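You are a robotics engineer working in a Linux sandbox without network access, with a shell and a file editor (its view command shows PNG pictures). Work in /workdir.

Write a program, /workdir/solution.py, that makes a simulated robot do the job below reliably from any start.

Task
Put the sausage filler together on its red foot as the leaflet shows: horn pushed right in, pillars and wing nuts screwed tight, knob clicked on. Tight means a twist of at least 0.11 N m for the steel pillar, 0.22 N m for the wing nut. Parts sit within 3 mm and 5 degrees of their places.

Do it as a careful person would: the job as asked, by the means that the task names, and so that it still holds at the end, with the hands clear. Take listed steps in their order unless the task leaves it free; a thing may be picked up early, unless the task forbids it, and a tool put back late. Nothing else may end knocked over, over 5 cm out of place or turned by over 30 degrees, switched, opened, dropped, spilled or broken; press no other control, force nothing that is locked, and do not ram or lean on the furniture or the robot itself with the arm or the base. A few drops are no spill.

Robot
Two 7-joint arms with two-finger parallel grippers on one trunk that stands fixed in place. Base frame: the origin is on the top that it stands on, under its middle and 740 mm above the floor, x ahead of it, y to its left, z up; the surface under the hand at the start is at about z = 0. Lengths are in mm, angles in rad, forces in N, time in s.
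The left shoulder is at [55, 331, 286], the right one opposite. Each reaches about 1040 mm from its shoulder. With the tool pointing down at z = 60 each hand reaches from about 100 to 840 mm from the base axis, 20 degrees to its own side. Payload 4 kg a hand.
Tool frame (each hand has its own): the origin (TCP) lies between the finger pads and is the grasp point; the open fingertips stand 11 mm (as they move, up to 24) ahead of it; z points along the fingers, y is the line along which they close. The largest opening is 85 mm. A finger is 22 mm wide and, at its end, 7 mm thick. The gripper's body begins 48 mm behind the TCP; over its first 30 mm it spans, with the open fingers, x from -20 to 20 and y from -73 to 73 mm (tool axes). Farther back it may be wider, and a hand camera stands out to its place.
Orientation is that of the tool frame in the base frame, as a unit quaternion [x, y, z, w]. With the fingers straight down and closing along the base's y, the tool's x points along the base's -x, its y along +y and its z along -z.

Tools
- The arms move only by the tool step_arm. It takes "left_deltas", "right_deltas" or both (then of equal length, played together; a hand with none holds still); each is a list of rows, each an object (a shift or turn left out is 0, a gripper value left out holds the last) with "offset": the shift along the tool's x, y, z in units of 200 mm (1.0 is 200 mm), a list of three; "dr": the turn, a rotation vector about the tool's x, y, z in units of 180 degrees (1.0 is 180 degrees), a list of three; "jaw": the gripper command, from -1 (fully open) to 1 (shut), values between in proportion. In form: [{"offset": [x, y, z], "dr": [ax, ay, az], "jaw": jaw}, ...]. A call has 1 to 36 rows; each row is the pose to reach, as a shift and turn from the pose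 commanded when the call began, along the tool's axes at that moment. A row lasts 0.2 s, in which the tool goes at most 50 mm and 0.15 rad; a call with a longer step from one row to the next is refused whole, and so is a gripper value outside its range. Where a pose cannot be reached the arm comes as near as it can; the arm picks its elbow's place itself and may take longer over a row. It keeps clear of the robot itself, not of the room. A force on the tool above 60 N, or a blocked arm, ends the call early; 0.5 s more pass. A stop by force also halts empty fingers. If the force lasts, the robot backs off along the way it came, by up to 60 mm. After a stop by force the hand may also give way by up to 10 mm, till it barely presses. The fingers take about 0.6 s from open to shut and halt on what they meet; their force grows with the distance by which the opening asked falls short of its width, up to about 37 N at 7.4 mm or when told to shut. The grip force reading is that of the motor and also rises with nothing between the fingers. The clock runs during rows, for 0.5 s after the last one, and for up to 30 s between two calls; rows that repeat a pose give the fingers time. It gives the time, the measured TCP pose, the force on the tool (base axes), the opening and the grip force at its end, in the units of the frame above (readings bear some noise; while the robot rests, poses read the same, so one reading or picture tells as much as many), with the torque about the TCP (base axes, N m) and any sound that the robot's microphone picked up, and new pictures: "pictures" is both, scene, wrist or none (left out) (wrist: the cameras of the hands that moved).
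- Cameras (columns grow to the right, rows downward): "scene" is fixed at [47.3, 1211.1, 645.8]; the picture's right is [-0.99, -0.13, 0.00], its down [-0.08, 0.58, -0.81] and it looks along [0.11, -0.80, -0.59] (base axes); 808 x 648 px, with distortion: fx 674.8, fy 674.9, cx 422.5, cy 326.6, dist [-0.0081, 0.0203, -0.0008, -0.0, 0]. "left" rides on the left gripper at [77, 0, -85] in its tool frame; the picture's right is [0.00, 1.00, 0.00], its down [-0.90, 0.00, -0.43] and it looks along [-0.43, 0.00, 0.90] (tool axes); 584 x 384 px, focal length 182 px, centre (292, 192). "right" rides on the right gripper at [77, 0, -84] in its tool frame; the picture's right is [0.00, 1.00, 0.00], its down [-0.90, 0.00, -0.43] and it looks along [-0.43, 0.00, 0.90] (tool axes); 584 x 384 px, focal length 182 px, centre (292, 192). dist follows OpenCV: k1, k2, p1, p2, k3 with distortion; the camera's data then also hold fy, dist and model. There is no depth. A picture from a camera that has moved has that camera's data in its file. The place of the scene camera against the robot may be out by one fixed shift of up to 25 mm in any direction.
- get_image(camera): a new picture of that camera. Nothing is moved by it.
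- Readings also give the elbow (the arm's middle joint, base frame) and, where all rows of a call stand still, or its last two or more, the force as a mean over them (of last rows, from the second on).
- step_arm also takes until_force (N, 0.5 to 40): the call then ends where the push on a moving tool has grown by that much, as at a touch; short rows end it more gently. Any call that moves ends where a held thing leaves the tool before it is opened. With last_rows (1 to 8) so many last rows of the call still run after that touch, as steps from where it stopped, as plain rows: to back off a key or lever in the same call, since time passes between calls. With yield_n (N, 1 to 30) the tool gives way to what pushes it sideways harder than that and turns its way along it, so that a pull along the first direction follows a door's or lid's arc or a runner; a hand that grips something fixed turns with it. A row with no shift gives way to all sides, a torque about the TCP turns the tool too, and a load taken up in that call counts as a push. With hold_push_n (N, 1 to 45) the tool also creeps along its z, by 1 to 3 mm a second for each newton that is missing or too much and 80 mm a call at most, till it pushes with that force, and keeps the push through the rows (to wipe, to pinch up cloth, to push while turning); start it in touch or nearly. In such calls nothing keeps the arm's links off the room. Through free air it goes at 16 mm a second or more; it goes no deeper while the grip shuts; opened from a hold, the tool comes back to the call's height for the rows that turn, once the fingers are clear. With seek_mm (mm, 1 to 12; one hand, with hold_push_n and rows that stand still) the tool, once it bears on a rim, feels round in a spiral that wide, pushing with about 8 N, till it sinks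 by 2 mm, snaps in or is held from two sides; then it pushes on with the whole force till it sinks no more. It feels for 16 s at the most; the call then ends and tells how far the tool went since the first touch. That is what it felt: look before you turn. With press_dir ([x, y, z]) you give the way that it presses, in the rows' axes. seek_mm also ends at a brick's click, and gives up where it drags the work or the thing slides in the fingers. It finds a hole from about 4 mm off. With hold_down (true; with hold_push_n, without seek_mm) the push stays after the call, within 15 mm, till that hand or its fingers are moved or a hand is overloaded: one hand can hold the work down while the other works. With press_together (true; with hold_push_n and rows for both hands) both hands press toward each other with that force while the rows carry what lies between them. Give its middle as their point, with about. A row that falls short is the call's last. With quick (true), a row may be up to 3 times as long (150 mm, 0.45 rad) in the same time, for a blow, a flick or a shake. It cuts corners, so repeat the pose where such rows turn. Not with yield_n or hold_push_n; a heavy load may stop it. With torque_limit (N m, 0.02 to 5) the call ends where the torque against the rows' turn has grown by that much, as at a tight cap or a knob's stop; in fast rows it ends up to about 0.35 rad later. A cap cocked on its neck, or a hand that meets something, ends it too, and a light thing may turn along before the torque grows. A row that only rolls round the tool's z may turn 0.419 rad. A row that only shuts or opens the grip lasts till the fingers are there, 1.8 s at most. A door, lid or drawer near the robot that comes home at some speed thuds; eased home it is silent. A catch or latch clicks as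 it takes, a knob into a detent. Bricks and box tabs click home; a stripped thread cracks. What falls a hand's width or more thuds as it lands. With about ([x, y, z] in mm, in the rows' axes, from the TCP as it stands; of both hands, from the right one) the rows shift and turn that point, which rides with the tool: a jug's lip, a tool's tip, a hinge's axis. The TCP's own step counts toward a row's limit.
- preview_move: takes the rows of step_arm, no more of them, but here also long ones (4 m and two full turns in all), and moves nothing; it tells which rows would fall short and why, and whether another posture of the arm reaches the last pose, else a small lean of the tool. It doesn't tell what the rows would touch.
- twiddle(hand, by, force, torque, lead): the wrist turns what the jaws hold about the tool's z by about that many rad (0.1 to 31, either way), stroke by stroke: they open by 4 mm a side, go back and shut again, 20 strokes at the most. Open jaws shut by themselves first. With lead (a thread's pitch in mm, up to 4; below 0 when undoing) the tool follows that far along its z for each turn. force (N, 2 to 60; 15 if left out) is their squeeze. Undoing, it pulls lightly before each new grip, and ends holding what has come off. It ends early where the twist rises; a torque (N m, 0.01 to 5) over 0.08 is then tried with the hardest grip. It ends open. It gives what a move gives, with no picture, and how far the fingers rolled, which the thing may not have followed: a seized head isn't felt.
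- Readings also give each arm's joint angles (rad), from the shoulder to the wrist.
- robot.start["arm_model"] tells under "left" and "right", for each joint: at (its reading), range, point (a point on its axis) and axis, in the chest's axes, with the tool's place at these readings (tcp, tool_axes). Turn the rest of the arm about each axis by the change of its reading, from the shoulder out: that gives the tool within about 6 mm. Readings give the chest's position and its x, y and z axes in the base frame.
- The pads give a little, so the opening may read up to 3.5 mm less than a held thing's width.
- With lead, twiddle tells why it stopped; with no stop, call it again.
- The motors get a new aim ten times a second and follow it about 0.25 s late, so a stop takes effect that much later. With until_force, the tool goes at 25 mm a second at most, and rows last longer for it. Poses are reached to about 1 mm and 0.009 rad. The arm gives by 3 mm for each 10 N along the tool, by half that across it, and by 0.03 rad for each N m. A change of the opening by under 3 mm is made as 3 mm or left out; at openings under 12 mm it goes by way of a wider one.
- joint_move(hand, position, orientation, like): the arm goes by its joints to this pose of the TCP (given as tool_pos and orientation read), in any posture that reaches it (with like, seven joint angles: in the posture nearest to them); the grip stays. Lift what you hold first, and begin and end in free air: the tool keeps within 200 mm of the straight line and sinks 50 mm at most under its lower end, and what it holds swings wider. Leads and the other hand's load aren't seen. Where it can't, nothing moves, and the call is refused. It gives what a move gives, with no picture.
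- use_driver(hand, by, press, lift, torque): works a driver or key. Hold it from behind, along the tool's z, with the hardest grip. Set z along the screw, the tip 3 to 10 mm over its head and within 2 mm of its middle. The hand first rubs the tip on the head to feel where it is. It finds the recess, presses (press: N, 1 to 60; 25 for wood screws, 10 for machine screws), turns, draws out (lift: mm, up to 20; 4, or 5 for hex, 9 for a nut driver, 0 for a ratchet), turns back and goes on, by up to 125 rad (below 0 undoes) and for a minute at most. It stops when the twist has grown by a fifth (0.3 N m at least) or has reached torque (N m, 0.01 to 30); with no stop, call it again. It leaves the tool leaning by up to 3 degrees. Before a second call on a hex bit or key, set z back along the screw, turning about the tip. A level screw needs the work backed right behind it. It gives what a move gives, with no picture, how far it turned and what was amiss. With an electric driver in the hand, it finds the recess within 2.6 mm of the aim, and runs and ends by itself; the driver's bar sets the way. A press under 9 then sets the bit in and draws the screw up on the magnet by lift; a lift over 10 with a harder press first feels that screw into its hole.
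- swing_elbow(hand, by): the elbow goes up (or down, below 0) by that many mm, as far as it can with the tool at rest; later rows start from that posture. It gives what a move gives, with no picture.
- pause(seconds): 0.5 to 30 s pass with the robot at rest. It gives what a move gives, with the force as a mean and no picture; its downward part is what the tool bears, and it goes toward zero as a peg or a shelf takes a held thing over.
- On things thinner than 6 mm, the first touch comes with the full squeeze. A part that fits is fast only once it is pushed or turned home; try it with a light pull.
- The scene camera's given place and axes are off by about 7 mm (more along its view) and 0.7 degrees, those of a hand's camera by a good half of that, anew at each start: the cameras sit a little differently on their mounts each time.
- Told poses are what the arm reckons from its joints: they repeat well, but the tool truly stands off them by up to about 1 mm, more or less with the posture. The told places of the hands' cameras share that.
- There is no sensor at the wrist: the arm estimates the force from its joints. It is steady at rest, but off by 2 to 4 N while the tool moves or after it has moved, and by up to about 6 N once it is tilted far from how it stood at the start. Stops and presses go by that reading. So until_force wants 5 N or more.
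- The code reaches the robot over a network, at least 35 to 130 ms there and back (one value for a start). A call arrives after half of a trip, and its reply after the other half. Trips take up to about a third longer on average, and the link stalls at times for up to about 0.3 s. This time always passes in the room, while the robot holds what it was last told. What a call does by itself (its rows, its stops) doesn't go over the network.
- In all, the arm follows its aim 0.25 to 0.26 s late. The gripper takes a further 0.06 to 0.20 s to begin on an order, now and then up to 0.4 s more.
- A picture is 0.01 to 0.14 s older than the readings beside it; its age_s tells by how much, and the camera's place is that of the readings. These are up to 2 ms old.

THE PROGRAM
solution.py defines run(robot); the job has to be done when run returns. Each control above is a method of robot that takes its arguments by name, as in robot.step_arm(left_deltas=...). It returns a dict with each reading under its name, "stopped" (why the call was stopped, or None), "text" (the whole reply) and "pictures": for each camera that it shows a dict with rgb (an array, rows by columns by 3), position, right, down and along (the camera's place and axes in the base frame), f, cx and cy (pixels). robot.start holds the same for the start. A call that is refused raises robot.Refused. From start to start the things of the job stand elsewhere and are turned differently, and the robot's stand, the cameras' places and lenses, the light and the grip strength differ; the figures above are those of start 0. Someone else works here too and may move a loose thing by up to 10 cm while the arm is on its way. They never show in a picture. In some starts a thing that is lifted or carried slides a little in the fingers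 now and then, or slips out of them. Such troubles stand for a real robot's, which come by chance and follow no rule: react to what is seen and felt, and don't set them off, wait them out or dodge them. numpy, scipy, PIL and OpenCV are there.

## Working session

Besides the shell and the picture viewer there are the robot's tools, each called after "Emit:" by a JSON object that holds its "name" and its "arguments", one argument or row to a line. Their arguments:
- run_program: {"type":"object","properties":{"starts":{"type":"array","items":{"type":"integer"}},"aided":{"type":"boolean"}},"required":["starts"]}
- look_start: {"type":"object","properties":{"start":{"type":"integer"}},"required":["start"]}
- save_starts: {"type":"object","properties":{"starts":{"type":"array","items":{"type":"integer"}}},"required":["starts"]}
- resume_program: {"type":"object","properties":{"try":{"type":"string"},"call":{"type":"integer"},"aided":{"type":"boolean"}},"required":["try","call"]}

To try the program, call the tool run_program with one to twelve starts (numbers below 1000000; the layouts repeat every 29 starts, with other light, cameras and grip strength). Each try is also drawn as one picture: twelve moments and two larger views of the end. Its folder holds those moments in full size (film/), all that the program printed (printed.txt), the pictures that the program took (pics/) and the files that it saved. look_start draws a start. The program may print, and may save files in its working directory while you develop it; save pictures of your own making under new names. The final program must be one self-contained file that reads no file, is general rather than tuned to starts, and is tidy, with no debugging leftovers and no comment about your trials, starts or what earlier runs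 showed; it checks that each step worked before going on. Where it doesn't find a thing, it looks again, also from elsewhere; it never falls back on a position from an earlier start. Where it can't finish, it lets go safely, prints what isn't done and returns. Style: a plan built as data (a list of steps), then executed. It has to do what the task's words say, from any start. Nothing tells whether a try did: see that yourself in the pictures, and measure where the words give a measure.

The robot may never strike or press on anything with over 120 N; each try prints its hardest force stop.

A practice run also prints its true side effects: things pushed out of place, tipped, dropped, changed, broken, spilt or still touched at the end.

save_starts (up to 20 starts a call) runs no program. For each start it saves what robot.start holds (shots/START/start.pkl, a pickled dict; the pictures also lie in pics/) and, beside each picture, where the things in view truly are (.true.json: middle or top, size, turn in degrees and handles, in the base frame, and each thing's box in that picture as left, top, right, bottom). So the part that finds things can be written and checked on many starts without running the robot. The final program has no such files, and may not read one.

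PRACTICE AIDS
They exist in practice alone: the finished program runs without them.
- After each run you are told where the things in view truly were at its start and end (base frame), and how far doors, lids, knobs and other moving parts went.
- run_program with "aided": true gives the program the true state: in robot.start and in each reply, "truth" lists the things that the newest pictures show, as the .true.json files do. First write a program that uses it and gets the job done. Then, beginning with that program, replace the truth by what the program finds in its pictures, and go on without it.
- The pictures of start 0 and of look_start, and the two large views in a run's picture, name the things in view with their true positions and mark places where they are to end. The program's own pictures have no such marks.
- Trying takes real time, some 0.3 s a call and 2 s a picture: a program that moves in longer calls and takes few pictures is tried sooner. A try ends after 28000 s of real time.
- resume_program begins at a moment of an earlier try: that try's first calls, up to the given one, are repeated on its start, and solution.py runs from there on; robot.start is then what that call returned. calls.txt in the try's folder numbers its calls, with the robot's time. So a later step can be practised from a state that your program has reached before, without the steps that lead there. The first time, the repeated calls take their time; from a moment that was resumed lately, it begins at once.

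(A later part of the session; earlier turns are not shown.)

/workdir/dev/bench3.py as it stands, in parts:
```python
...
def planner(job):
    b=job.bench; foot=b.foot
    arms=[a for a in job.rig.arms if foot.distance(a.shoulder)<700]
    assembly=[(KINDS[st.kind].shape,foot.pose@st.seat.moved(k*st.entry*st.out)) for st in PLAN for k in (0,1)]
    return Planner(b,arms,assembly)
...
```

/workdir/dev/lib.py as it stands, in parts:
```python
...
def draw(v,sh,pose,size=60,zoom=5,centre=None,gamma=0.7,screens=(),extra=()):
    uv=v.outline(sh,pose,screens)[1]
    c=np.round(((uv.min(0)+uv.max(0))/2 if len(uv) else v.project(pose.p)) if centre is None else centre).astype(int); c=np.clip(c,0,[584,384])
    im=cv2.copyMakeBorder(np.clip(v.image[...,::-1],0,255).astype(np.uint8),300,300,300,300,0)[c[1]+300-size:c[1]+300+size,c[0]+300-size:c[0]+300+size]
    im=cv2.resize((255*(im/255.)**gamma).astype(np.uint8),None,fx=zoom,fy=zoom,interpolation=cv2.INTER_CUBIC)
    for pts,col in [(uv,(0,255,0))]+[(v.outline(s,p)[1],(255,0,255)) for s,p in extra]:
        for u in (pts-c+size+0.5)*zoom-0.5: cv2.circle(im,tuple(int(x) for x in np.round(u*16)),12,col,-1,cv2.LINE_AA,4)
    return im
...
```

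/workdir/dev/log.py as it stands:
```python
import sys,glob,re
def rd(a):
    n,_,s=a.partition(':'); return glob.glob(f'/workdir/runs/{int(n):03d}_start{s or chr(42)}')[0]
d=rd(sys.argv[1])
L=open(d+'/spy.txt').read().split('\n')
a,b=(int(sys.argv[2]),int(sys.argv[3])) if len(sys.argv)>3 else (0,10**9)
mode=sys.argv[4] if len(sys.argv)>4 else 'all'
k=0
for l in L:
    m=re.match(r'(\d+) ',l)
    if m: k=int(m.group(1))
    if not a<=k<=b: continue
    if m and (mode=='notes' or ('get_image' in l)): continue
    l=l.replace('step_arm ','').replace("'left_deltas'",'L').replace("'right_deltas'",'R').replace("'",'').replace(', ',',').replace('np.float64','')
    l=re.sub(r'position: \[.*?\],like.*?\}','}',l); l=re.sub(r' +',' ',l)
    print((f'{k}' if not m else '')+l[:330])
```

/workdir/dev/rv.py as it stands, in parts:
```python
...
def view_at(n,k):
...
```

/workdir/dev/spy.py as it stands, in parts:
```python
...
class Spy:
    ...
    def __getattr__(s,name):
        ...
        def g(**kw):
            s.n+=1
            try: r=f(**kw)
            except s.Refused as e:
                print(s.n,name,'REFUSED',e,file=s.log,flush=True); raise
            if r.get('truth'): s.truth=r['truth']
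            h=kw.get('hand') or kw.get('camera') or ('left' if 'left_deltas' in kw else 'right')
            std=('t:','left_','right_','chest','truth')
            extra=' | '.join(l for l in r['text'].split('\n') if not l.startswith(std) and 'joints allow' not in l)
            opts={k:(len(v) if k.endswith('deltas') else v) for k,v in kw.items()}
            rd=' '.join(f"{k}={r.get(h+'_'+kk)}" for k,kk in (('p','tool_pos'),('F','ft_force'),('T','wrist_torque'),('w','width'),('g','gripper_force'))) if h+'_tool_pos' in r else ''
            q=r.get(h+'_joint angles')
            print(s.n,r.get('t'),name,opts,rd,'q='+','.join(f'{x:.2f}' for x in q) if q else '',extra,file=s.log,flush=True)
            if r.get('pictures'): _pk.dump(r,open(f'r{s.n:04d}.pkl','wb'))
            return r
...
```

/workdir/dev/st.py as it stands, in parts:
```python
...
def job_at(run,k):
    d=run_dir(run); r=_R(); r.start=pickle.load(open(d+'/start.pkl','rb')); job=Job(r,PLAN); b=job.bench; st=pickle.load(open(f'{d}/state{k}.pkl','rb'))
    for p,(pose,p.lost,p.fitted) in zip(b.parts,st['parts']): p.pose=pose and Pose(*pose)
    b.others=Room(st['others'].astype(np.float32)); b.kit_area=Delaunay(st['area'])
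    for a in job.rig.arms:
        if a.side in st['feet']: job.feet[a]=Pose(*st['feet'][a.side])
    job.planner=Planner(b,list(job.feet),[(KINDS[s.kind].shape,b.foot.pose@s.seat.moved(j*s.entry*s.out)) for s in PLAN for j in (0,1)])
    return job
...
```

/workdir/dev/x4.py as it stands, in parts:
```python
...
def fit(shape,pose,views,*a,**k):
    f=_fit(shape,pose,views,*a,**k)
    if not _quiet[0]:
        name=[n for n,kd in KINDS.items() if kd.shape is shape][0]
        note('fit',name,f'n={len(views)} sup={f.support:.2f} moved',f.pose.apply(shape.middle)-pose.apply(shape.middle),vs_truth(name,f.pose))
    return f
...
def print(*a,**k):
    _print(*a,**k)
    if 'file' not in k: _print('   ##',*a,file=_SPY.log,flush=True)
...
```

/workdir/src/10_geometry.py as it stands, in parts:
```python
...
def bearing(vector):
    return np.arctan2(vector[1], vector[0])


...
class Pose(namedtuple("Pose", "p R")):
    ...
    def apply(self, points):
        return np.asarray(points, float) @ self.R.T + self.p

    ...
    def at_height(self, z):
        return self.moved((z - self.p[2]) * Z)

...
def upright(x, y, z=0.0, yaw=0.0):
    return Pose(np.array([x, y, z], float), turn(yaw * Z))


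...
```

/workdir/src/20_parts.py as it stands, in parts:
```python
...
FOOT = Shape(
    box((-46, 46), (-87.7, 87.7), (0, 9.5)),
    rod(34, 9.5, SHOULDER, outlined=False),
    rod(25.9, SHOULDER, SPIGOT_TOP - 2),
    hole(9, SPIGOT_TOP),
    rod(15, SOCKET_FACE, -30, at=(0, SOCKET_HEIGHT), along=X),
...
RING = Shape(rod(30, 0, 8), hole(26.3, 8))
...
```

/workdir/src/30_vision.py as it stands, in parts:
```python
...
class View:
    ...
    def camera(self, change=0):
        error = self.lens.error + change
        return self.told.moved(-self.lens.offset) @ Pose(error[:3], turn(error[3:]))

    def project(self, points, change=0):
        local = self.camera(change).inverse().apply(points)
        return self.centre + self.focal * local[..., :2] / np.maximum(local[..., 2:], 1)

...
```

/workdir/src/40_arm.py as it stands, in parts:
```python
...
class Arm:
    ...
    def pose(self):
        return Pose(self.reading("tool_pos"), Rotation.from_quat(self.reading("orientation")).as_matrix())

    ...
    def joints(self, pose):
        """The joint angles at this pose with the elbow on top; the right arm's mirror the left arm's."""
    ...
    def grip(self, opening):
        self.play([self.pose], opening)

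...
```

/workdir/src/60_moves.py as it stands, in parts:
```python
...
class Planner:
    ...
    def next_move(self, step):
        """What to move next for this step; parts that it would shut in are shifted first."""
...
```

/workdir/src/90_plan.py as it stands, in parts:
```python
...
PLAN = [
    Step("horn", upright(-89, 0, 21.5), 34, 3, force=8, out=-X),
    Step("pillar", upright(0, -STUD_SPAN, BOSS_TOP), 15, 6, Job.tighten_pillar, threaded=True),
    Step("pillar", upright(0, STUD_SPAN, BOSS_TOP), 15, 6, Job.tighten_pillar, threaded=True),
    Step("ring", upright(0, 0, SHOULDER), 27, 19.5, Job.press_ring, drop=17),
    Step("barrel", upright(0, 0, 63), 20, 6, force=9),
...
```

```bash
cd /workdir/dev && sed -i "s/print(s.n,name,'REFUSED',e,file/print(s.n,name,'REFUSED',e,{k:np.round(v,2).tolist() for k,v in kw.items() if k in ('position','like')},file/" spy.py && cat > t6.py <<'EOF'
from st import *
job=job_at('46:62',8); m=job.planner.next_move(PLAN[8]); arm=m.arm
print(m.part.kind.name,m.start.p,m.end.p,m.fits,np.degrees(m.grip.tilt))
for p in (m.start,m.end):
    t=(p@m.grip.tool).at_height(250); print(t.p,arm.joints(t),t.R[:,2])
print(job.rig.readings['arm_model']['left']['range'])
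EOF
python3 t6.py; cd ..; python3 dev/log.py 46:62 480 486 | cut -c1-260; python3 dev/log.py 46:62 505 516 | cut -c1-260;  python3 dev/log.py 46:61 160 182 | grep -v confirm | cut -c1-260
```

```text
nut [287.6  680.29   0.  ] [400.   649.88   0.  ] False 22.5
[282.83 684.49 250.  ] [-1.27  0.41  0.    1.6  -0.37  1.31 -1.02] [ 0.29 -0.25 -0.92]
[403.18 644.37 250.  ] [-0.48  0.42  0.    1.59  0.43  1.18  1.36] [-0.19  0.33 -0.92]
[[-3.05433, 3.05433], [-2.19911, 2.19911], [-3.05433, 3.05433], [0.03491, 2.53073], [-3.05433, 3.05433], [-2.04204, 2.04204], [-3.05433, 3.05433]]
480 1133.1 {L: 1} p=[309.8,307.5,243.1] F=[-1.3,1.7,-0.3] T=[-0.36,-0.17,-0.34] w=16.0 g=0.1 q=0.03,-0.06,-0.05,2.14,-0.00,1.06,-0.73 
481 1134.5 {L: 1} p=[310.1,307.7,242.8] F=[-0.6,1.6,-0.1] T=[-0.33,-0.07,-0.3] w=85.3 g=0.0 q=0.03,-0.05,-0.04,2.13,-0.01,1.06,-0.73 
482 # fit nut n=1 sup=0.70 moved [0.47 0.27 1.13] err [0.3 0.15 1.38] yaw -137.8/-137.0 tilt 0.6/0 z0 [168.0,189.0]
482 ## nut: done
482 # =========== STEP 8 nut at spy call 482
482 # > take nut left tilt 22 fits False [287.6 680.29 0. ]->[400. 649.88 0. ]
483 1137.5 {L: 1} p=[310.2,307.9,252.0] F=[-0.7,1.8,0.0] T=[-0.39,-0.12,-0.43] w=85.3 g=0.1 q=0.03,-0.07,-0.04,2.11,-0.01,1.10,-0.73 
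484 1140.6 joint_move {hand: left,} p=[361.7,468.7,257.6] F=[-0.8,0.6,-1.5] T=[-0.26,-0.14,-0.17] w=85.3 g=0.1 q=-0.55,0.17,0.05,1.86,-0.20,1.21,-0.86 
485 1143.3 joint_move {hand: left,} p=[282.2,684.9,250.4] F=[-1.0,1.1,-0.6] T=[-0.39,-0.07,-0.34] w=85.3 g=0.0 q=-1.30,0.41,-0.03,1.60,-0.36,1.31,-1.03 
486 # confirm nut n=1 sup=0.65 moved [ 0.92 -0.76 0. ] err [ 0.53 -1.47 -0.75] yaw -130.5/-130.0 tilt 0.0/0 z0 [0.0,21.0]
505 joint_move REFUSED it found no way there; nothing moved
505 ## nut: joint_move was refused: it found no way there; nothing moved
505 # > recover 
505 # > see_cargo 
506 # fit nut n=1 sup=0.59 moved [ 0.06 -0.09 -0.08] err [ 0.68 -1.79 -0.04] yaw -130.5/-130.0 tilt 0.4/0 z0 [221.0,242.0]
506 # fit nut n=1 sup=0.62 moved [ 1.6 -1.35 -1.49] err [ 2.22 -3.06 -1.45] yaw -130.2/-130.0 tilt 0.5/0 z0 [221.0,242.0]
506 # fit nut n=1 sup=0.35 moved [ 2.33 -2.08 0.05] err [ 2.95 -3.79 -4.91] yaw -130.7/-130.0 tilt 5.7/0 z0 [221.0,242.0]
506 # fit nut n=1 sup=0.27 moved [ 0.31 -0.27 -0.55] err [ 0.93 -1.98 -10.52] yaw -130.4/-130.0 tilt 15.0/0 z0 [221.0,242.0]
506 # > set_down 
506 # > carry_over 
507 joint_move REFUSED it found no way there; nothing moved
507 ## nut: joint_move was refused: it found no way there; nothing moved
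507 # > recover 
507 # > see_cargo 
508 # fit nut n=1 sup=0.59 moved [ 0.07 -0.05 -0.08] err [ 0.73 -1.84 -0.12] yaw -130.4/-130.0 tilt 0.4/0 z0 [221.0,242.0]
508 # fit nut n=1 sup=0.61 moved [ 1.57 -1.3 -1.46] err [ 2.24 -3.09 -1.5 ] yaw -130.2/-130.0 tilt 0.5/0 z0 [221.0,242.0]
508 # fit nut n=1 sup=0.41 moved [ 1.8 -1.7 0.94] err [ 2.47 -3.49 -4.1 ] yaw -130.9/-130.0 tilt 16.1/0 z0 [221.0,242.0]
508 # fit nut n=1 sup=0.31 moved [ 1.35 -1.1 -0.73] err [ 2.02 -2.89 -10.78] yaw -130.3/-130.0 tilt 23.7/0 z0 [221.0,242.0]
508 # > set_down 
508 # > carry_over 
509 joint_move REFUSED it found no way there; nothing moved
509 ## nut: joint_move was refused: it found no way there; nothing moved
509 ## Stopped,as the nut could not be fitted. Not done: nut,buffer,knob.
509 # > set_down 
509 # > carry_over 
510 joint_move REFUSED it found no way there; nothing moved
511 1173.7 {L: 36,until_force: 5} p=[283.2,684.3,73.4] F=[-0.1,0.7,-1.5] T=[-0.4,-0.01,-0.17] w=38.0 g=45.0 q=-1.31,0.68,-0.05,1.83,-0.45,0.84,-0.83 
512 1176.5 {L: 15,until_force: 5} p=[282.7,684.7,29.5] F=[-1.4,0.4,1.2] T=[-0.31,0.0,-0.07] w=38.0 g=45.0 q=-1.33,0.77,-0.09,1.85,-0.46,0.73,-0.79 stopped in row 11 (left hand): the force on the tool changed by as much as was asked; the commanded pose now lies
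512 # feel True short [-0.2 0.2 29.5] [288.43 679.65 -0.74]
512 # > let_go 
513 1177.8 {L: 1} p=[282.8,684.7,29.4] F=[-1.2,0.3,0.9] T=[-0.28,-0.01,-0.06] w=49.6 g=0.0 q=-1.33,0.77,-0.09,1.85,-0.46,0.73,-0.79 
514 1179.5 {L: 5} p=[282.7,684.0,250.8] F=[-0.8,1.1,-0.9] T=[-0.63,0.01,-0.34] w=49.6 g=0.1 q=-1.29,0.40,-0.02,1.62,-0.36,1.29,-1.04 
515 1180.7 {L: 1} p=[283.0,684.1,250.8] F=[-0.7,1.1,-0.3] T=[-0.61,0.02,-0.35] w=85.3 g=0.1 q=-1.29,0.40,-0.02,1.61,-0.36,1.29,-1.04 
516 1184.5 joint_move {hand: left,} p=[310.6,679.8,359.5] F=[-0.3,2.1,-1.7] T=[-0.47,-0.16,-0.18] w=85.3 g=0.0 q=-0.95,0.28,-0.00,1.36,0.01,1.50,0.00 
516 ## Perhaps not done: the ring does not go down the spigot.
516
160 409.9 joint_move {hand: left,} p=[310.7,434.4,189.2] F=[-0.9,0.4,0.5] T=[-0.06,-0.23,-0.15] w=0.0 g=25.8 q=-0.41,0.08,-0.01,2.20,0.00,0.86,-1.44 stopped (left hand): the held thing left the tool; the commanded pose is now the measured one
160 ## pillar: the part slipped out of the fingers
160 # > recover 
160 # > let_go 
161 410.9 {L: 1} p=[310.7,434.5,189.1] F=[-0.9,0.4,0.6] T=[-0.06,-0.21,-0.15] w=30.0 g=0.1 q=-0.41,0.09,-0.01,2.20,0.00,0.86,-1.44 
161 # > look_round 
161 # > circle 
162 412.5 {L: 1} p=[310.7,434.5,189.1] F=[-0.9,0.4,0.5] T=[-0.07,-0.22,-0.15] w=85.3 g=0.1 q=-0.41,0.09,-0.01,2.20,0.00,0.86,-1.44 
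163 424.1 joint_move {hand: left,} p=[311.1,434.5,189.1] F=[-1.8,1.8,-0.4] T=[-0.36,-0.59,-0.08] w=85.3 g=0.1 q=-0.43,0.08,-0.03,2.20,0.00,0.85,2.30 
165 429.2 joint_move {hand: left,} p=[310.8,434.1,188.7] F=[0.6,0.0,0.6] T=[0.0,-0.2,-0.21] w=85.3 g=0.1 q=-0.32,0.08,0.08,2.21,-0.01,0.86,0.82 
167 434.6 joint_move {hand: left,} p=[311.0,434.5,189.2] F=[0.0,-0.6,0.2] T=[0.13,-0.22,-0.16] w=85.3 g=0.1 q=-0.33,0.08,0.08,2.21,-0.01,0.85,-0.79 
169 439.8 joint_move {hand: left,} p=[310.4,434.2,188.5] F=[-0.2,2.5,0.9] T=[-0.33,-0.23,-0.22] w=85.3 g=0.0 q=-0.33,0.08,0.07,2.21,-0.01,0.85,-2.29 
170 # sightings pillar [(0.34,0.75,447,471,10),(0.32,0.75,447,471,10),(0.12,0.47,311,513,18),(0.04,0.51,138,362,88)]
170 # sightings buffer [(0.34,0.62,454,405,7),(0.13,0.64,448,404,13),(0.1,0.31,340,522,14),(0.06,0.5,501,629,13)]
170 # search pillar (array([447.,471., 10.]),err [ 2.08 1.35 -4.1 ] yaw -74.4/4.0 tilt 90.0/86 z0 [-4.0,32.0])
170 # search buffer (array([454.,405., 7.]),err [0.36 0.44 0. ] yaw -0.0/-18.0 tilt 0.0/0 z0 [0.0,14.0])
170 # truth {name: steel pillar,centre: [445.0,470.0,14.0],size: [19.0,20.0,144.0],yaw: 4.0,tilt: 86,foot_top_z: [-4.0,32.0]}
170 # truth {name: steel pillar,centre: [310.0,308.0,102.0],size: [19.0,20.0,144.0],yaw: 15.0,tilt: 0,foot_top_z: [30.0,175.0]}
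170 # > take pillar left tilt 60 fits False [427.66 540.89 9.9 ]->[200. 660.28 0. ]
171 464.1 {L: 1} p=[310.2,434.8,198.1] F=[-0.5,2.6,0.4] T=[-0.45,-0.28,-0.22] w=85.3 g=0.1 q=-0.33,0.06,0.07,2.19,-0.01,0.89,-2.29 
172 466.4 joint_move {hand: left,} p=[450.0,460.9,195.0] F=[0.7,1.5,-2.0] T=[-0.14,0.01,-0.04] w=85.3 g=0.2 q=0.03,0.47,-0.02,1.79,0.56,1.13,-2.19 
174 467.8 {L: 1} p=[448.9,459.5,195.1] F=[1.5,2.7,-0.6] T=[-0.3,0.03,0.22] w=27.5 g=0.1 q=0.03,0.46,-0.02,1.81,0.57,1.12,-2.18 
175 473.1 {L: 24,until_force: 9} p=[449.2,460.0,77.8] F=[-0.4,2.2,-2.3] T=[-0.28,-0.16,-0.27] w=27.5 g=0.1 q=0.08,0.67,0.05,1.92,0.67,0.82,-2.37 
175 # feel False short [0.21 0.15 0.53] 
176 473.9 {L: 1} p=[449.4,460.1,73.0] F=[0.1,1.2,-2.4] T=[-0.29,-0.13,-0.07] w=27.5 g=0.1 q=0.08,0.68,0.06,1.92,0.67,0.81,-2.38 
178 476.3 {L: 9,until_force: 9} p=[448.3,459.8,32.7] F=[0.0,1.4,-2.2] T=[-0.21,-0.19,-0.16] w=27.5 g=0.1 q=0.10,0.78,0.08,1.94,0.71,0.72,-2.46 
178 # feel False short [-0.08 -0.05 0.43] 
179 477.1 {L: 1} p=[448.0,459.9,27.8] F=[-0.6,1.5,-2.3] T=[-0.35,-0.15,-0.07] w=27.5 g=0.1 q=0.10,0.78,0.08,1.94,0.72,0.71,-2.47 
180 478.4 {L: 1} p=[447.9,459.9,27.8] F=[-0.1,0.9,-1.5] T=[-0.16,-0.1,-0.26] w=14.9 g=33.6 q=0.10,0.78,0.09,1.95,0.73,0.70,-2.48 
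180 # > set_down 
180 # > carry_over 
181 479.7 {L: 3} p=[448.6,459.7,145.4] F=[0.3,0.8,-3.6] T=[-0.05,-0.08,-0.17] w=14.9 g=33.6 q=0.05,0.54,0.01,1.87,0.61,0.98,-2.27 
182 joint_move REFUSED it found no way there; nothing moved
182 ## pillar: joint_move was refused: it found no way there; nothing moved
182 # > recover 
182 # > see_cargo 
```

```bash
cd /workdir && python3 dev/log.py 46:62 236 283 | grep -v "confirm\|# fit" | cut -c1-200
```

```text
236 641.1 {L: 1} p=[436.4,241.9,205.6] F=[0.2,0.5,1.1] T=[-0.27,-0.03,-0.21] w=17.2 g=0.0 q=0.25,0.30,0.03,1.85,-0.02,0.99,-1.52 
237 647.0 {L: 26,until_force: 9} p=[436.0,242.5,76.4] F=[-0.8,-0.1,0.7] T=[-0.14,-0.33,0.07] w=17.2 g=0.1 q=0.23,0.53,0.01,2.03,-0.01,0.57,-1.53 
237 # feel False short [-0.26 0.14 0.02] 
238 647.9 {L: 1} p=[437.3,242.2,72.6] F=[-0.7,-0.5,1.9] T=[-0.18,-0.17,0.07] w=17.2 g=0.0 q=0.24,0.54,0.01,2.02,-0.00,0.58,-1.53 
240 650.5 {L: 9,until_force: 9} p=[435.9,242.1,31.3] F=[-1.5,0.9,1.5] T=[-0.28,-0.28,-0.02] w=17.2 g=0.1 q=0.23,0.64,0.01,2.06,-0.02,0.45,-1.51 
240 # feel False short [-0.43 -0.03 -0.08] 
241 651.3 {L: 1} p=[436.0,242.1,27.2] F=[-1.2,1.1,1.1] T=[-0.32,-0.29,-0.03] w=17.2 g=0.1 q=0.23,0.65,0.01,2.06,-0.02,0.44,-1.51 
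242 652.6 {L: 1} p=[436.4,242.1,28.2] F=[-1.5,-0.2,1.5] T=[-0.06,-0.33,-0.15] w=5.2 g=42.2 q=0.24,0.64,0.01,2.06,-0.02,0.44,-1.52 
242 # > insert 
242 # > carry_over 
243 654.3 {L: 5} p=[435.4,242.5,226.5] F=[-0.4,1.1,0.9] T=[-0.24,-0.2,-0.12] w=5.2 g=42.5 q=0.26,0.27,0.04,1.82,-0.01,1.05,-1.52 
244 656.1 joint_move {hand: left,} p=[336.8,377.1,226.7] F=[-0.8,0.4,0.3] T=[-0.18,-0.24,-0.24] w=5.2 g=42.4 q=-0.12,0.04,0.05,2.10,0.00,1.00,-1.66 
245 660.8 {L: 20,until_force: 9} p=[337.9,377.1,127.9] F=[0.3,1.2,2.2] T=[-0.38,0.03,0.07] w=5.2 g=42.4 q=-0.13,0.24,0.05,2.29,-0.03,0.61,-1.63 
245 # feel False short [ 0.7 -0.01 -0.3 ] [310.75 369.72 99.63]
246 661.6 {L: 1} p=[337.0,376.8,124.3] F=[-0.4,2.0,1.2] T=[-0.5,-0.09,0.08] w=5.2 g=42.7 q=-0.12,0.25,0.05,2.29,-0.02,0.60,-1.64 
246 # > see_cargo 
248 662.6 {L: 1} p=[336.7,377.1,118.6] F=[0.0,1.1,1.1] T=[-0.29,-0.11,0.09] w=5.2 g=42.0 q=-0.12,0.26,0.06,2.31,-0.01,0.57,-1.65 
249 663.5 {L: 1} p=[335.5,377.4,114.5] F=[-0.8,0.9,1.2] T=[-0.19,-0.34,0.0] w=5.2 g=42.7 q=-0.14,0.28,0.02,2.31,0.02,0.56,-1.68 
250 664.3 {L: 1} p=[337.1,377.9,110.9] F=[0.3,0.6,1.5] T=[-0.29,-0.15,-0.04] w=5.2 g=42.0 q=-0.14,0.29,0.02,2.31,0.02,0.55,-1.69 
251 666.8 {L: 16,until_force: 6} p=[337.3,377.5,99.0] F=[1.6,0.4,0.9] T=[-0.2,0.15,-0.04] w=5.2 g=42.8 q=-0.14,0.32,0.02,2.33,0.02,0.50,-1.69 stopped in row 9 (left hand): the force on the tool change
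251 # feel True short [ 0.87 0.1 18.44] [310.75 370.01 70.5 ]
251 # > let_go 
252 667.8 {L: 1} p=[337.3,377.5,99.0] F=[1.9,0.1,0.2] T=[-0.15,0.11,-0.04] w=16.8 g=0.1 q=-0.14,0.32,0.02,2.33,0.02,0.50,-1.69 
253 669.3 {L: 3} p=[336.6,377.7,190.4] F=[-1.4,-0.6,-0.2] T=[0.02,-0.27,-0.18] w=16.8 g=0.0 q=-0.13,0.10,0.03,2.18,0.02,0.87,-1.68 
254 670.9 {L: 1} p=[336.7,377.8,190.2] F=[-1.6,-0.6,-0.2] T=[0.02,-0.28,-0.19] w=84.8 g=0.0 q=-0.13,0.10,0.03,2.18,0.02,0.87,-1.68 
255 674.8 joint_move {hand: left,} p=[309.6,369.5,189.8] F=[-0.3,0.2,0.0] T=[0.03,-0.22,-0.05] w=84.8 g=0.0 q=-0.18,0.04,-0.03,2.25,0.01,0.85,-0.64 
256 676.1 {L: 1} p=[310.4,369.9,190.0] F=[0.0,-0.7,0.0] T=[0.05,-0.2,-0.1] w=54.8 g=0.0 q=-0.19,0.04,-0.02,2.24,-0.00,0.86,-0.61 
257 680.0 {L: 16,until_force: 9} p=[309.6,369.8,114.2] F=[-0.9,-0.1,0.0] T=[-0.23,-0.3,-0.04] w=54.8 g=0.1 q=-0.17,0.23,-0.02,2.39,0.02,0.52,-0.64 
257 # feel False short [-0.35 -0.08 -0.71] 
258 680.9 {L: 1} p=[310.3,369.9,111.4] F=[0.0,0.7,0.0] T=[-0.44,-0.14,-0.08] w=54.8 g=0.1 q=-0.18,0.24,-0.02,2.39,0.00,0.52,-0.63 
259 683.9 {L: 19,until_force: 8} p=[310.0,370.4,93.2] F=[-1.7,0.6,2.0] T=[-0.35,-0.27,-0.11] w=55.2 g=0.8 q=-0.18,0.30,-0.02,2.41,0.01,0.43,-0.62 stopped in row 12 (left hand): the force on the tool c
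259 # feel True short [ 0.05 0.52 18.29] 
260 685.1 {L: 3} p=[309.3,369.8,189.6] F=[-0.4,0.9,-0.5] T=[-0.22,-0.14,-0.12] w=54.8 g=0.1 q=-0.18,0.04,-0.02,2.25,-0.00,0.85,-0.61 
261 686.5 {L: 1} p=[309.6,369.7,189.5] F=[-0.4,1.0,-0.2] T=[-0.25,-0.13,-0.1] w=84.8 g=0.1 q=-0.18,0.04,-0.02,2.25,-0.00,0.85,-0.61 
262 692.0 joint_move {hand: left,} p=[309.9,369.8,189.0] F=[-0.3,0.0,0.9] T=[-0.22,-0.19,-0.1] w=84.8 g=0.0 q=-0.12,0.04,0.04,2.25,-0.00,0.85,-2.19 
263 693.3 {L: 1} p=[309.9,369.8,189.0] F=[-0.2,-0.2,0.7] T=[-0.2,-0.17,-0.1] w=54.8 g=0.0 q=-0.12,0.04,0.04,2.25,-0.00,0.85,-2.19 
264 697.0 {L: 15,until_force: 9} p=[310.1,369.5,115.3] F=[0.2,1.1,1.1] T=[-0.34,-0.02,0.06] w=54.8 g=0.1 q=-0.13,0.23,0.04,2.38,-0.03,0.54,-2.15 
264 # feel False short [ 0.15 -0.38 0.39] 
265 697.8 {L: 1} p=[309.5,370.1,110.4] F=[-0.4,1.1,1.0] T=[-0.34,-0.13,0.06] w=54.8 g=0.1 q=-0.12,0.24,0.05,2.40,-0.02,0.50,-2.16 
266 701.7 {L: 18,until_force: 12} p=[307.9,369.1,85.6] F=[-4.6,-0.4,2.3] T=[-0.15,-0.53,0.04] w=55.2 g=1.0 q=-0.12,0.32,0.05,2.43,-0.04,0.39,-2.16 stopped in row 16 (left hand): the force on the tool 
266 # feel True short [-2.05 -0.78 10.69] 
267 703.0 {L: 3} p=[309.2,370.0,190.8] F=[-1.5,1.3,0.9] T=[-0.32,-0.3,-0.18] w=54.8 g=0.0 q=-0.09,0.03,0.07,2.25,-0.00,0.85,-2.19 
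268 704.2 {L: 1} p=[309.1,370.1,190.6] F=[-1.4,0.8,0.7] T=[-0.25,-0.3,-0.17] w=84.8 g=0.0 q=-0.09,0.03,0.07,2.25,-0.00,0.85,-2.19 
269 709.6 joint_move {hand: left,} p=[309.9,369.7,189.3] F=[0.2,2.1,-0.6] T=[-0.52,-0.05,-0.13] w=84.8 g=0.1 q=-0.13,0.04,0.03,2.25,0.00,0.85,-0.62 
270 711.0 {L: 1} p=[309.9,369.7,189.3] F=[0.4,1.4,-0.1] T=[-0.42,-0.04,-0.13] w=54.8 g=0.1 q=-0.13,0.04,0.03,2.25,0.00,0.85,-0.62 
271 714.6 {L: 15,until_force: 9} p=[309.5,369.9,114.8] F=[-0.7,1.7,-0.1] T=[-0.42,-0.17,0.08] w=54.8 g=0.0 q=-0.14,0.23,0.03,2.39,-0.01,0.53,-0.61 
271 # feel False short [-0.45 0.02 -0.11] 
272 715.5 {L: 1} p=[310.3,370.3,111.3] F=[-0.8,2.0,0.5] T=[-0.51,-0.13,0.08] w=54.8 g=0.1 q=-0.14,0.24,0.03,2.39,-0.01,0.52,-0.61 
273 719.0 {L: 19,until_force: 16} p=[310.6,369.3,92.7] F=[-1.0,1.0,2.5] T=[-0.39,-0.13,-0.17] w=54.8 g=0.5 q=-0.14,0.30,0.02,2.42,-0.03,0.43,-0.59 stopped in row 14 (left hand): the force on the tool 
273 # feel True short [ 0.65 -0.58 17.79] 
273 # > look_round 
273 # > circle 
274 720.3 {L: 3} p=[309.6,369.9,211.0] F=[-0.7,0.9,0.0] T=[-0.16,-0.28,-0.15] w=54.8 g=0.0 q=-0.13,-0.01,0.04,2.21,-0.00,0.93,-0.61 
275 721.5 {L: 1} p=[309.8,369.8,210.8] F=[-0.8,1.1,0.1] T=[-0.18,-0.29,-0.14] w=84.8 g=0.2 q=-0.13,-0.00,0.04,2.21,-0.00,0.93,-0.61 
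276 730.7 joint_move {hand: left,} p=[326.3,372.6,210.0] F=[-1.6,-0.3,0.5] T=[-0.19,-0.29,-0.21] w=84.8 g=0.0 q=-0.17,0.04,-0.00,2.17,-0.01,0.94,2.31 
278 736.1 joint_move {hand: left,} p=[326.8,372.3,210.2] F=[-1.2,1.7,1.4] T=[-0.44,-0.2,-0.03] w=84.8 g=0.0 q=-0.12,0.04,0.04,2.16,-0.00,0.94,0.81 
280 741.7 joint_move {hand: left,} p=[326.8,372.7,210.5] F=[-1.0,0.6,0.7] T=[-0.33,-0.28,-0.1] w=84.8 g=0.1 q=-0.07,0.04,0.09,2.17,-0.00,0.94,-0.79 
282 747.0 joint_move {hand: left,} p=[326.9,372.5,210.2] F=[-1.3,0.5,2.0] T=[-0.16,-0.33,-0.19] w=84.8 g=0.1 q=-0.03,0.04,0.14,2.17,-0.01,0.94,-2.29 
283 # sightings ring [(0.02,0.15,325,308,4),(-0.0,0.17,463,448,4),(-0.0,0.17,414,377,4),(0.0,0.15,506,183,4)]
283 # search ring LOST
283 # truth {name: orange seal ring,centre: [310.0,370.0,68.0],size: [60.0,60.0,8.0],yaw: 111.0,tilt: 13,foot_top_z: [55.0,81.0]}
283 ## ring: done
283 # =========== STEP 4 barrel at spy call 283
283 # > take barrel left tilt 22 fits True [ 50.41 183.82 0. ]->[309.95 369.88 63. ]
```

```bash
cd /workdir/dev && cat > t7.py <<'EOF'
from rv import *
ims=[]
for k in (247,277,279,281,283):
    v,T=view_at('46:62',k); c=v.project(np.array([310,370,68.])); ims.append(draw(v,RING,upright(310,370,55),36 if k>247 else 72,8 if k>247 else 4,centre=c)); print(k,v.camera().p,v.camera().R[:,0])
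ims.append(0*ims[0])
cv2.imwrite('out/a.png',np.vstack([np.hstack(ims[:3]),np.hstack(ims[3:])]))
EOF
python3 t7.py; cd ..; python3 dev/log.py 46:61 283 323 | grep "feel True\|truth\|joint_move" | cut -c1-180; for r in 46:88 43:79 43:69 41:58; do echo $r; awk '/STEP 3 /,/STEP 4 /' $(ls -d runs/0${r/:/_start})/spy.txt | grep "feel True"; done
```

```text
247 [316.44 451.06 217.95] [0.97 0.26 0.  ]
277 [285.34 307.11 303.95] [-0.84  0.54  0.  ]
279 [389.71 326.55 303.64] [-0.6  -0.8   0.01]
281 [370.74 436.56 303.95] [ 0.82 -0.58  0.  ]
283 [266.56 421.05 303.95] [0.63 0.77 0.  ]
284 778.2 joint_move {hand: left,} p=[337.6,378.0,225.8] F=[0.7,1.3,0.5] T=[-0.33,-0.19,-0.11] w=5.1 g=31.2 q=-0.23,0.04,-0.05,2.10,0.01,0.99,-1.67 
291 # feel True short [ 0.2 -0.02 19.03] [311.03 370.15 71.07]
295 795.3 joint_move {hand: left,} p=[310.5,370.3,189.2] F=[0.8,2.7,-0.4] T=[-0.41,-0.15,-0.28] w=84.8 g=0.0 q=-0.21,0.04,-0.04,2.25,0.00,0.85,-0.62 
299 # feel True short [-1.14 0.82 15.09] 
302 811.4 joint_move {hand: left,} p=[310.9,370.6,189.0] F=[-0.7,1.5,0.2] T=[-0.2,-0.28,-0.27] w=84.8 g=0.1 q=-0.13,0.04,0.04,2.25,0.00,0.85,-2.20 
306 # feel True short [-1.24 -1.08 18.19] 
309 828.0 joint_move {hand: left,} p=[310.6,370.5,189.5] F=[0.7,2.7,-0.3] T=[-0.3,-0.2,-0.14] w=84.8 g=0.1 q=-0.14,0.04,0.02,2.25,0.00,0.85,-0.63 
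313 # feel True short [-0.44 1.12 13.69] 
316 848.8 joint_move {hand: left,} p=[326.5,372.7,211.1] F=[-0.6,2.1,-0.8] T=[-0.13,-0.23,-0.15] w=84.8 g=0.1 q=-0.17,0.04,-0.00,2.16,0.00,0.94,2.31 
318 854.0 joint_move {hand: left,} p=[326.8,372.9,210.4] F=[0.6,1.4,-1.1] T=[-0.36,-0.18,-0.19] w=84.8 g=0.1 q=-0.12,0.04,0.04,2.16,0.00,0.94,0.80 
320 859.4 joint_move {hand: left,} p=[326.6,373.3,210.5] F=[-0.8,1.2,0.5] T=[-0.18,-0.39,-0.11] w=84.8 g=0.1 q=-0.07,0.04,0.10,2.17,-0.01,0.94,-0.79 
322 864.6 joint_move {hand: left,} p=[326.4,373.0,209.9] F=[0.5,2.7,0.3] T=[-0.58,-0.02,-0.44] w=84.8 g=0.1 q=-0.03,0.04,0.14,2.17,-0.01,0.93,-2.28 
323 # truth {name: orange seal ring,centre: [311.0,370.0,70.0],size: [60.0,60.0,8.0],yaw: 148.0,tilt: 13,foot_top_z: [59.0,82.0]}
46:88
   # feel True short [-0.48  0.93 29.87] [449.45 122.52  -0.01]
   # feel True short [-0.68  0.2  19.54] [198.18  42.25  71.47]
   # feel True short [-0.08  0.64  7.89] 
43:79
   # feel True short [ 0.25  0.15 18.95] [260.84  20.51  70.82]
   # feel True short [-0.06  0.47  8.09] 
43:69
   # feel True short [-0.29  0.7  17.28] [369.61 610.92   2.41]
   # feel True short [-0.29 -0.39 20.4 ] [311.76 369.9   72.41]
   # feel True short [-0.53  0.44 20.79] 
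   # feel True short [-0.03 -0.46  8.09] 
41:58
   # feel True short [-0.16 -0.11 19.38] [310.56 469.55  71.29]
```

View /workdir/dev/out/a.png

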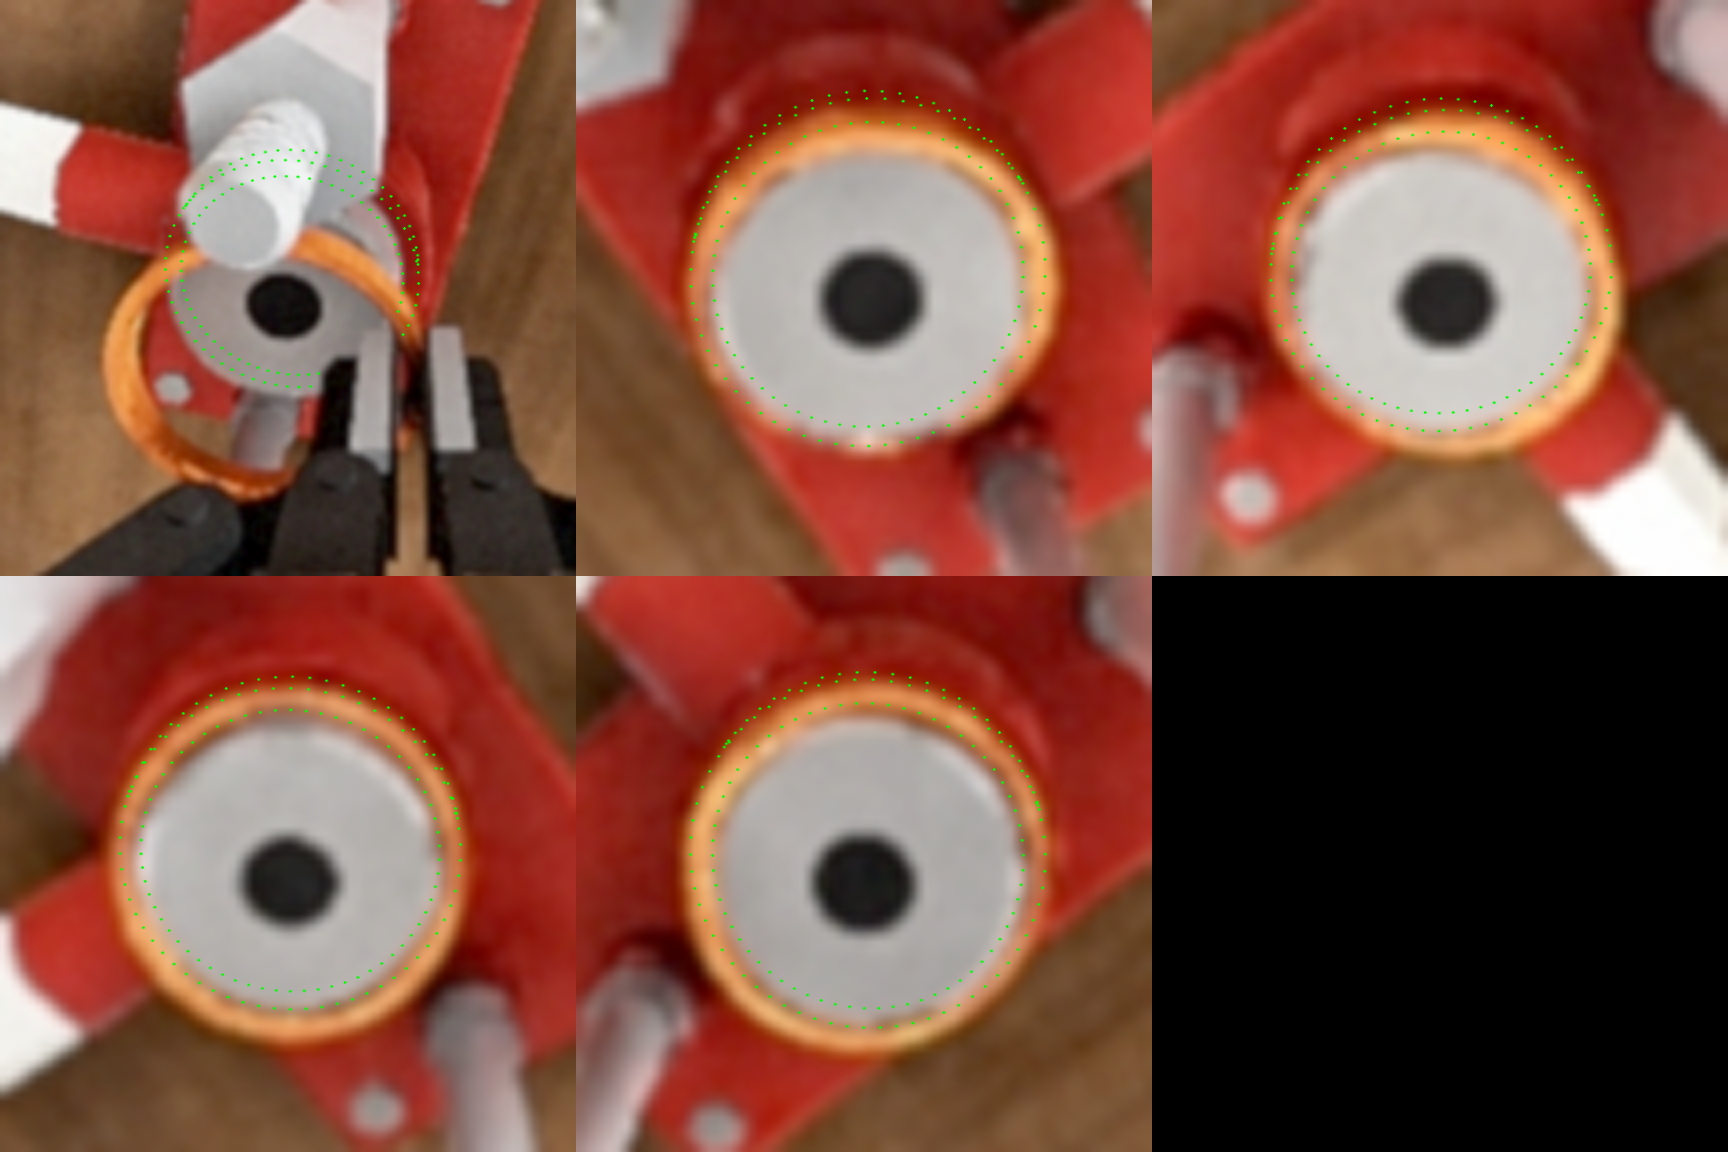

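```bash
cd /workdir/dev && cat > t7.py <<'EOF'
from rv import *
for run,ks in (('46:62',(277,279,281,283)),('46:61',(317,319,321,323))):
    vs=[view_at(run,k)[0] for k in ks]
    for views in [vs]+[[v] for v in vs]:
        fs=[fit(RING,upright(310.3,370,z),views,np.array([.5,.5,6,.2,.2,0]),(4,3,2,1.5,1.5),screens=[(FOOT,upright(310,370))]) for z in (55,60,66)]
        f=max(fs,key=lambda f:f.support); n=f.pose.R[:,2]
        print(run,len(views),f.pose.apply(RING.middle),round(f.support,2),'tilt',round(np.degrees(np.arccos(n[2]))),'high side at',round(np.degrees(bearing(-n))))
EOF
python3 t7.py; cat x3.py | head -30; cat xlib.py | head -40
```

```text
46:62 4 [310.2  370.19  68.17] 0.69 tilt 13 high side at -116
46:62 1 [310.24 370.69  66.4 ] 0.65 tilt 12 high side at -120
46:62 1 [309.94 370.06  66.99] 0.58 tilt 6 high side at -126
46:62 1 [310.56 370.5   68.98] 0.74 tilt 13 high side at -106
46:62 1 [310.56 369.85  67.54] 0.67 tilt 7 high side at -127
46:61 4 [310.66 370.21  69.88] 0.64 tilt 5 high side at 167
46:61 1 [311.3  370.02  69.36] 0.66 tilt 11 high side at 165
46:61 1 [310.8  370.22  71.32] 0.8 tilt 2 high side at 164
46:61 1 [310.79 369.54  68.39] 0.67 tilt 9 high side at 164
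46:61 1 [311.37 369.64  69.09] 0.69 tilt 13 high side at 158
def run(robot):
    rig=begin(robot); L,R=rig.arms; job=Job(_SPY,PLAN); rig=job.rig; L,R=rig.arms
    job.park(L); job.park(R)
    L.swing(L.perch(np.array([230,-150,0.])))
    for x,y in ((160,-175),(120,-175),(91,-175),(60,-175),(40,-175)):
        for z in (200,120,30):
            g=Pose(np.array([x,y,z],float),pointing_down(np.radians(124)))
            r=rig.call('preview_move',**L.rows(line(L.pose,g.at_height(L.pose.p[2]),100,1)+line(g.at_height(L.pose.p[2]),g,50)))
            say(x,y,z,L.joints(g),r['text'][:300])
    for x in (160,120,91):
        g=Pose(np.array([x,-175,200.]),pointing_down(np.radians(124)))
        L.play(line(L.pose,g),until_force=10); say(L.pose.p,L.reading('joint angles'),L.reading('elbow'),L.reading('ft_force'))
    L.play(line(L.pose,g.at_height(70)),until_force=10); say(L.pose.p,L.reading('joint angles'),L.reading('elbow'),L.reading('ft_force'))
    L.look(); rig.call('get_image',camera='scene')

def true(name,k=0):
    return [t for t in _SPY.truth if name in t['name']][k]
def tp(name,k=0,z=0,dyaw=0):
    t=true(name,k); return upright(*t['centre'][:2],z,np.radians(t['yaw']+dyaw))
def tell(arm,name):
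    arm.look(); say('TRUE',[(t['centre'],t['yaw'],t['tilt'],t['foot_top_z']) for t in _SPY.truth if name in t['name']])
def fly(arm,goal,z=270,opening=None):
    s=arm.pose; up=s.at_height(max(z,s.p[2])); over=goal.at_height(max(z,goal.p[2]))
    P=line(s,up)+arm.arc(up,over,arm.roll)+line(over,goal)
    r=arm.play(P,opening); 
    if r['stopped'] or length(arm.pose.p-goal.p)>6: say('FLY short',arm.pose.p-goal.p,r['stopped'])
def settle(arm,goal,lead=4):
    arm.move(goal.moved(2*lead*Z)); arm.move(goal.moved(lead*Z)); arm.move(goal)
    say('settle err',arm.pose.p-goal.p,turn_of(arm.pose.R@goal.R.T)*1000)
def calibrate(arm,foot):
    views=[]
    az=bearing(foot.p-arm.shoulder)
    fly(arm,Pose(foot.p+190*Z,pointing_down(az+PI-2.3)),opening=85)
    for k in (-2.3,-0.8,0.8,2.3):
        arm.play(arm.arc(arm.pose,Pose(foot.p+150*Z,pointing_down(az+PI+k)),arm.roll)); views.append(arm.look())
    f=fit(FOOT,foot,views,ON_TABLE,reaches=(8,6,4,3,2,1.5,1.5),lens=arm.lens)
    say('foot',f.pose.p,np.degrees(f.pose.yaw),f.support,'lens',arm.lens.error*[1,1,1,1e3,1e3,1e3]); return f.pose
def begin(robot):
    global _SPY
    _SPY=Spy(robot); say('keys',[k for k in robot.start if not k.startswith(('left','right'))]); return Rig(_SPY)

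def inhand(arm,shape,held,about,spread=(3,0.3,0.5,0.005,0.05,0.02)):
    v=arm.look(); f=fit(shape,v.tool@held,[v],spread,axes=v.tool.R,about=about,reaches=(4,3,2,1.5,1.5)); h2=v.tool.inverse()@f.pose
    say('held',held.p,'->',h2.p,turn_of(h2.R@held.R.T)*1000,f.support); return h2
def pick(arm,shape,pose,yaw,z,opening,width,spread=ON_TABLE,off=(0,0),shut=0,dz=60):
    G=lambda q: Pose(q.apply((*off,z)),pointing_down(q.yaw+yaw))
    fly(arm,G(pose).moved(dz*Z),opening=85)
    v=arm.look(); f=fit(shape,pose,[v],spread); say('found',pose.p,'->',f.pose.p,np.degrees(f.pose.yaw),f.support); pose=f.pose
    arm.grip(opening); settle(arm,G(pose)); arm.grip(shut); held=arm.pose.inverse()@pose; say('w',arm.opening)
    held=Pose(held.p-held.apply((*off,z))*Y,held.R)
    return held
def put(arm,name,shape,held,seat,above,about,z=290,force=6,off=(0,0,0),rot=0,look=True):
    fly(arm,(seat.moved((above+25)*Z))@held.inverse(),z=z); tell(arm,name)
    if look: held=inhand(arm,shape,held,about)
```

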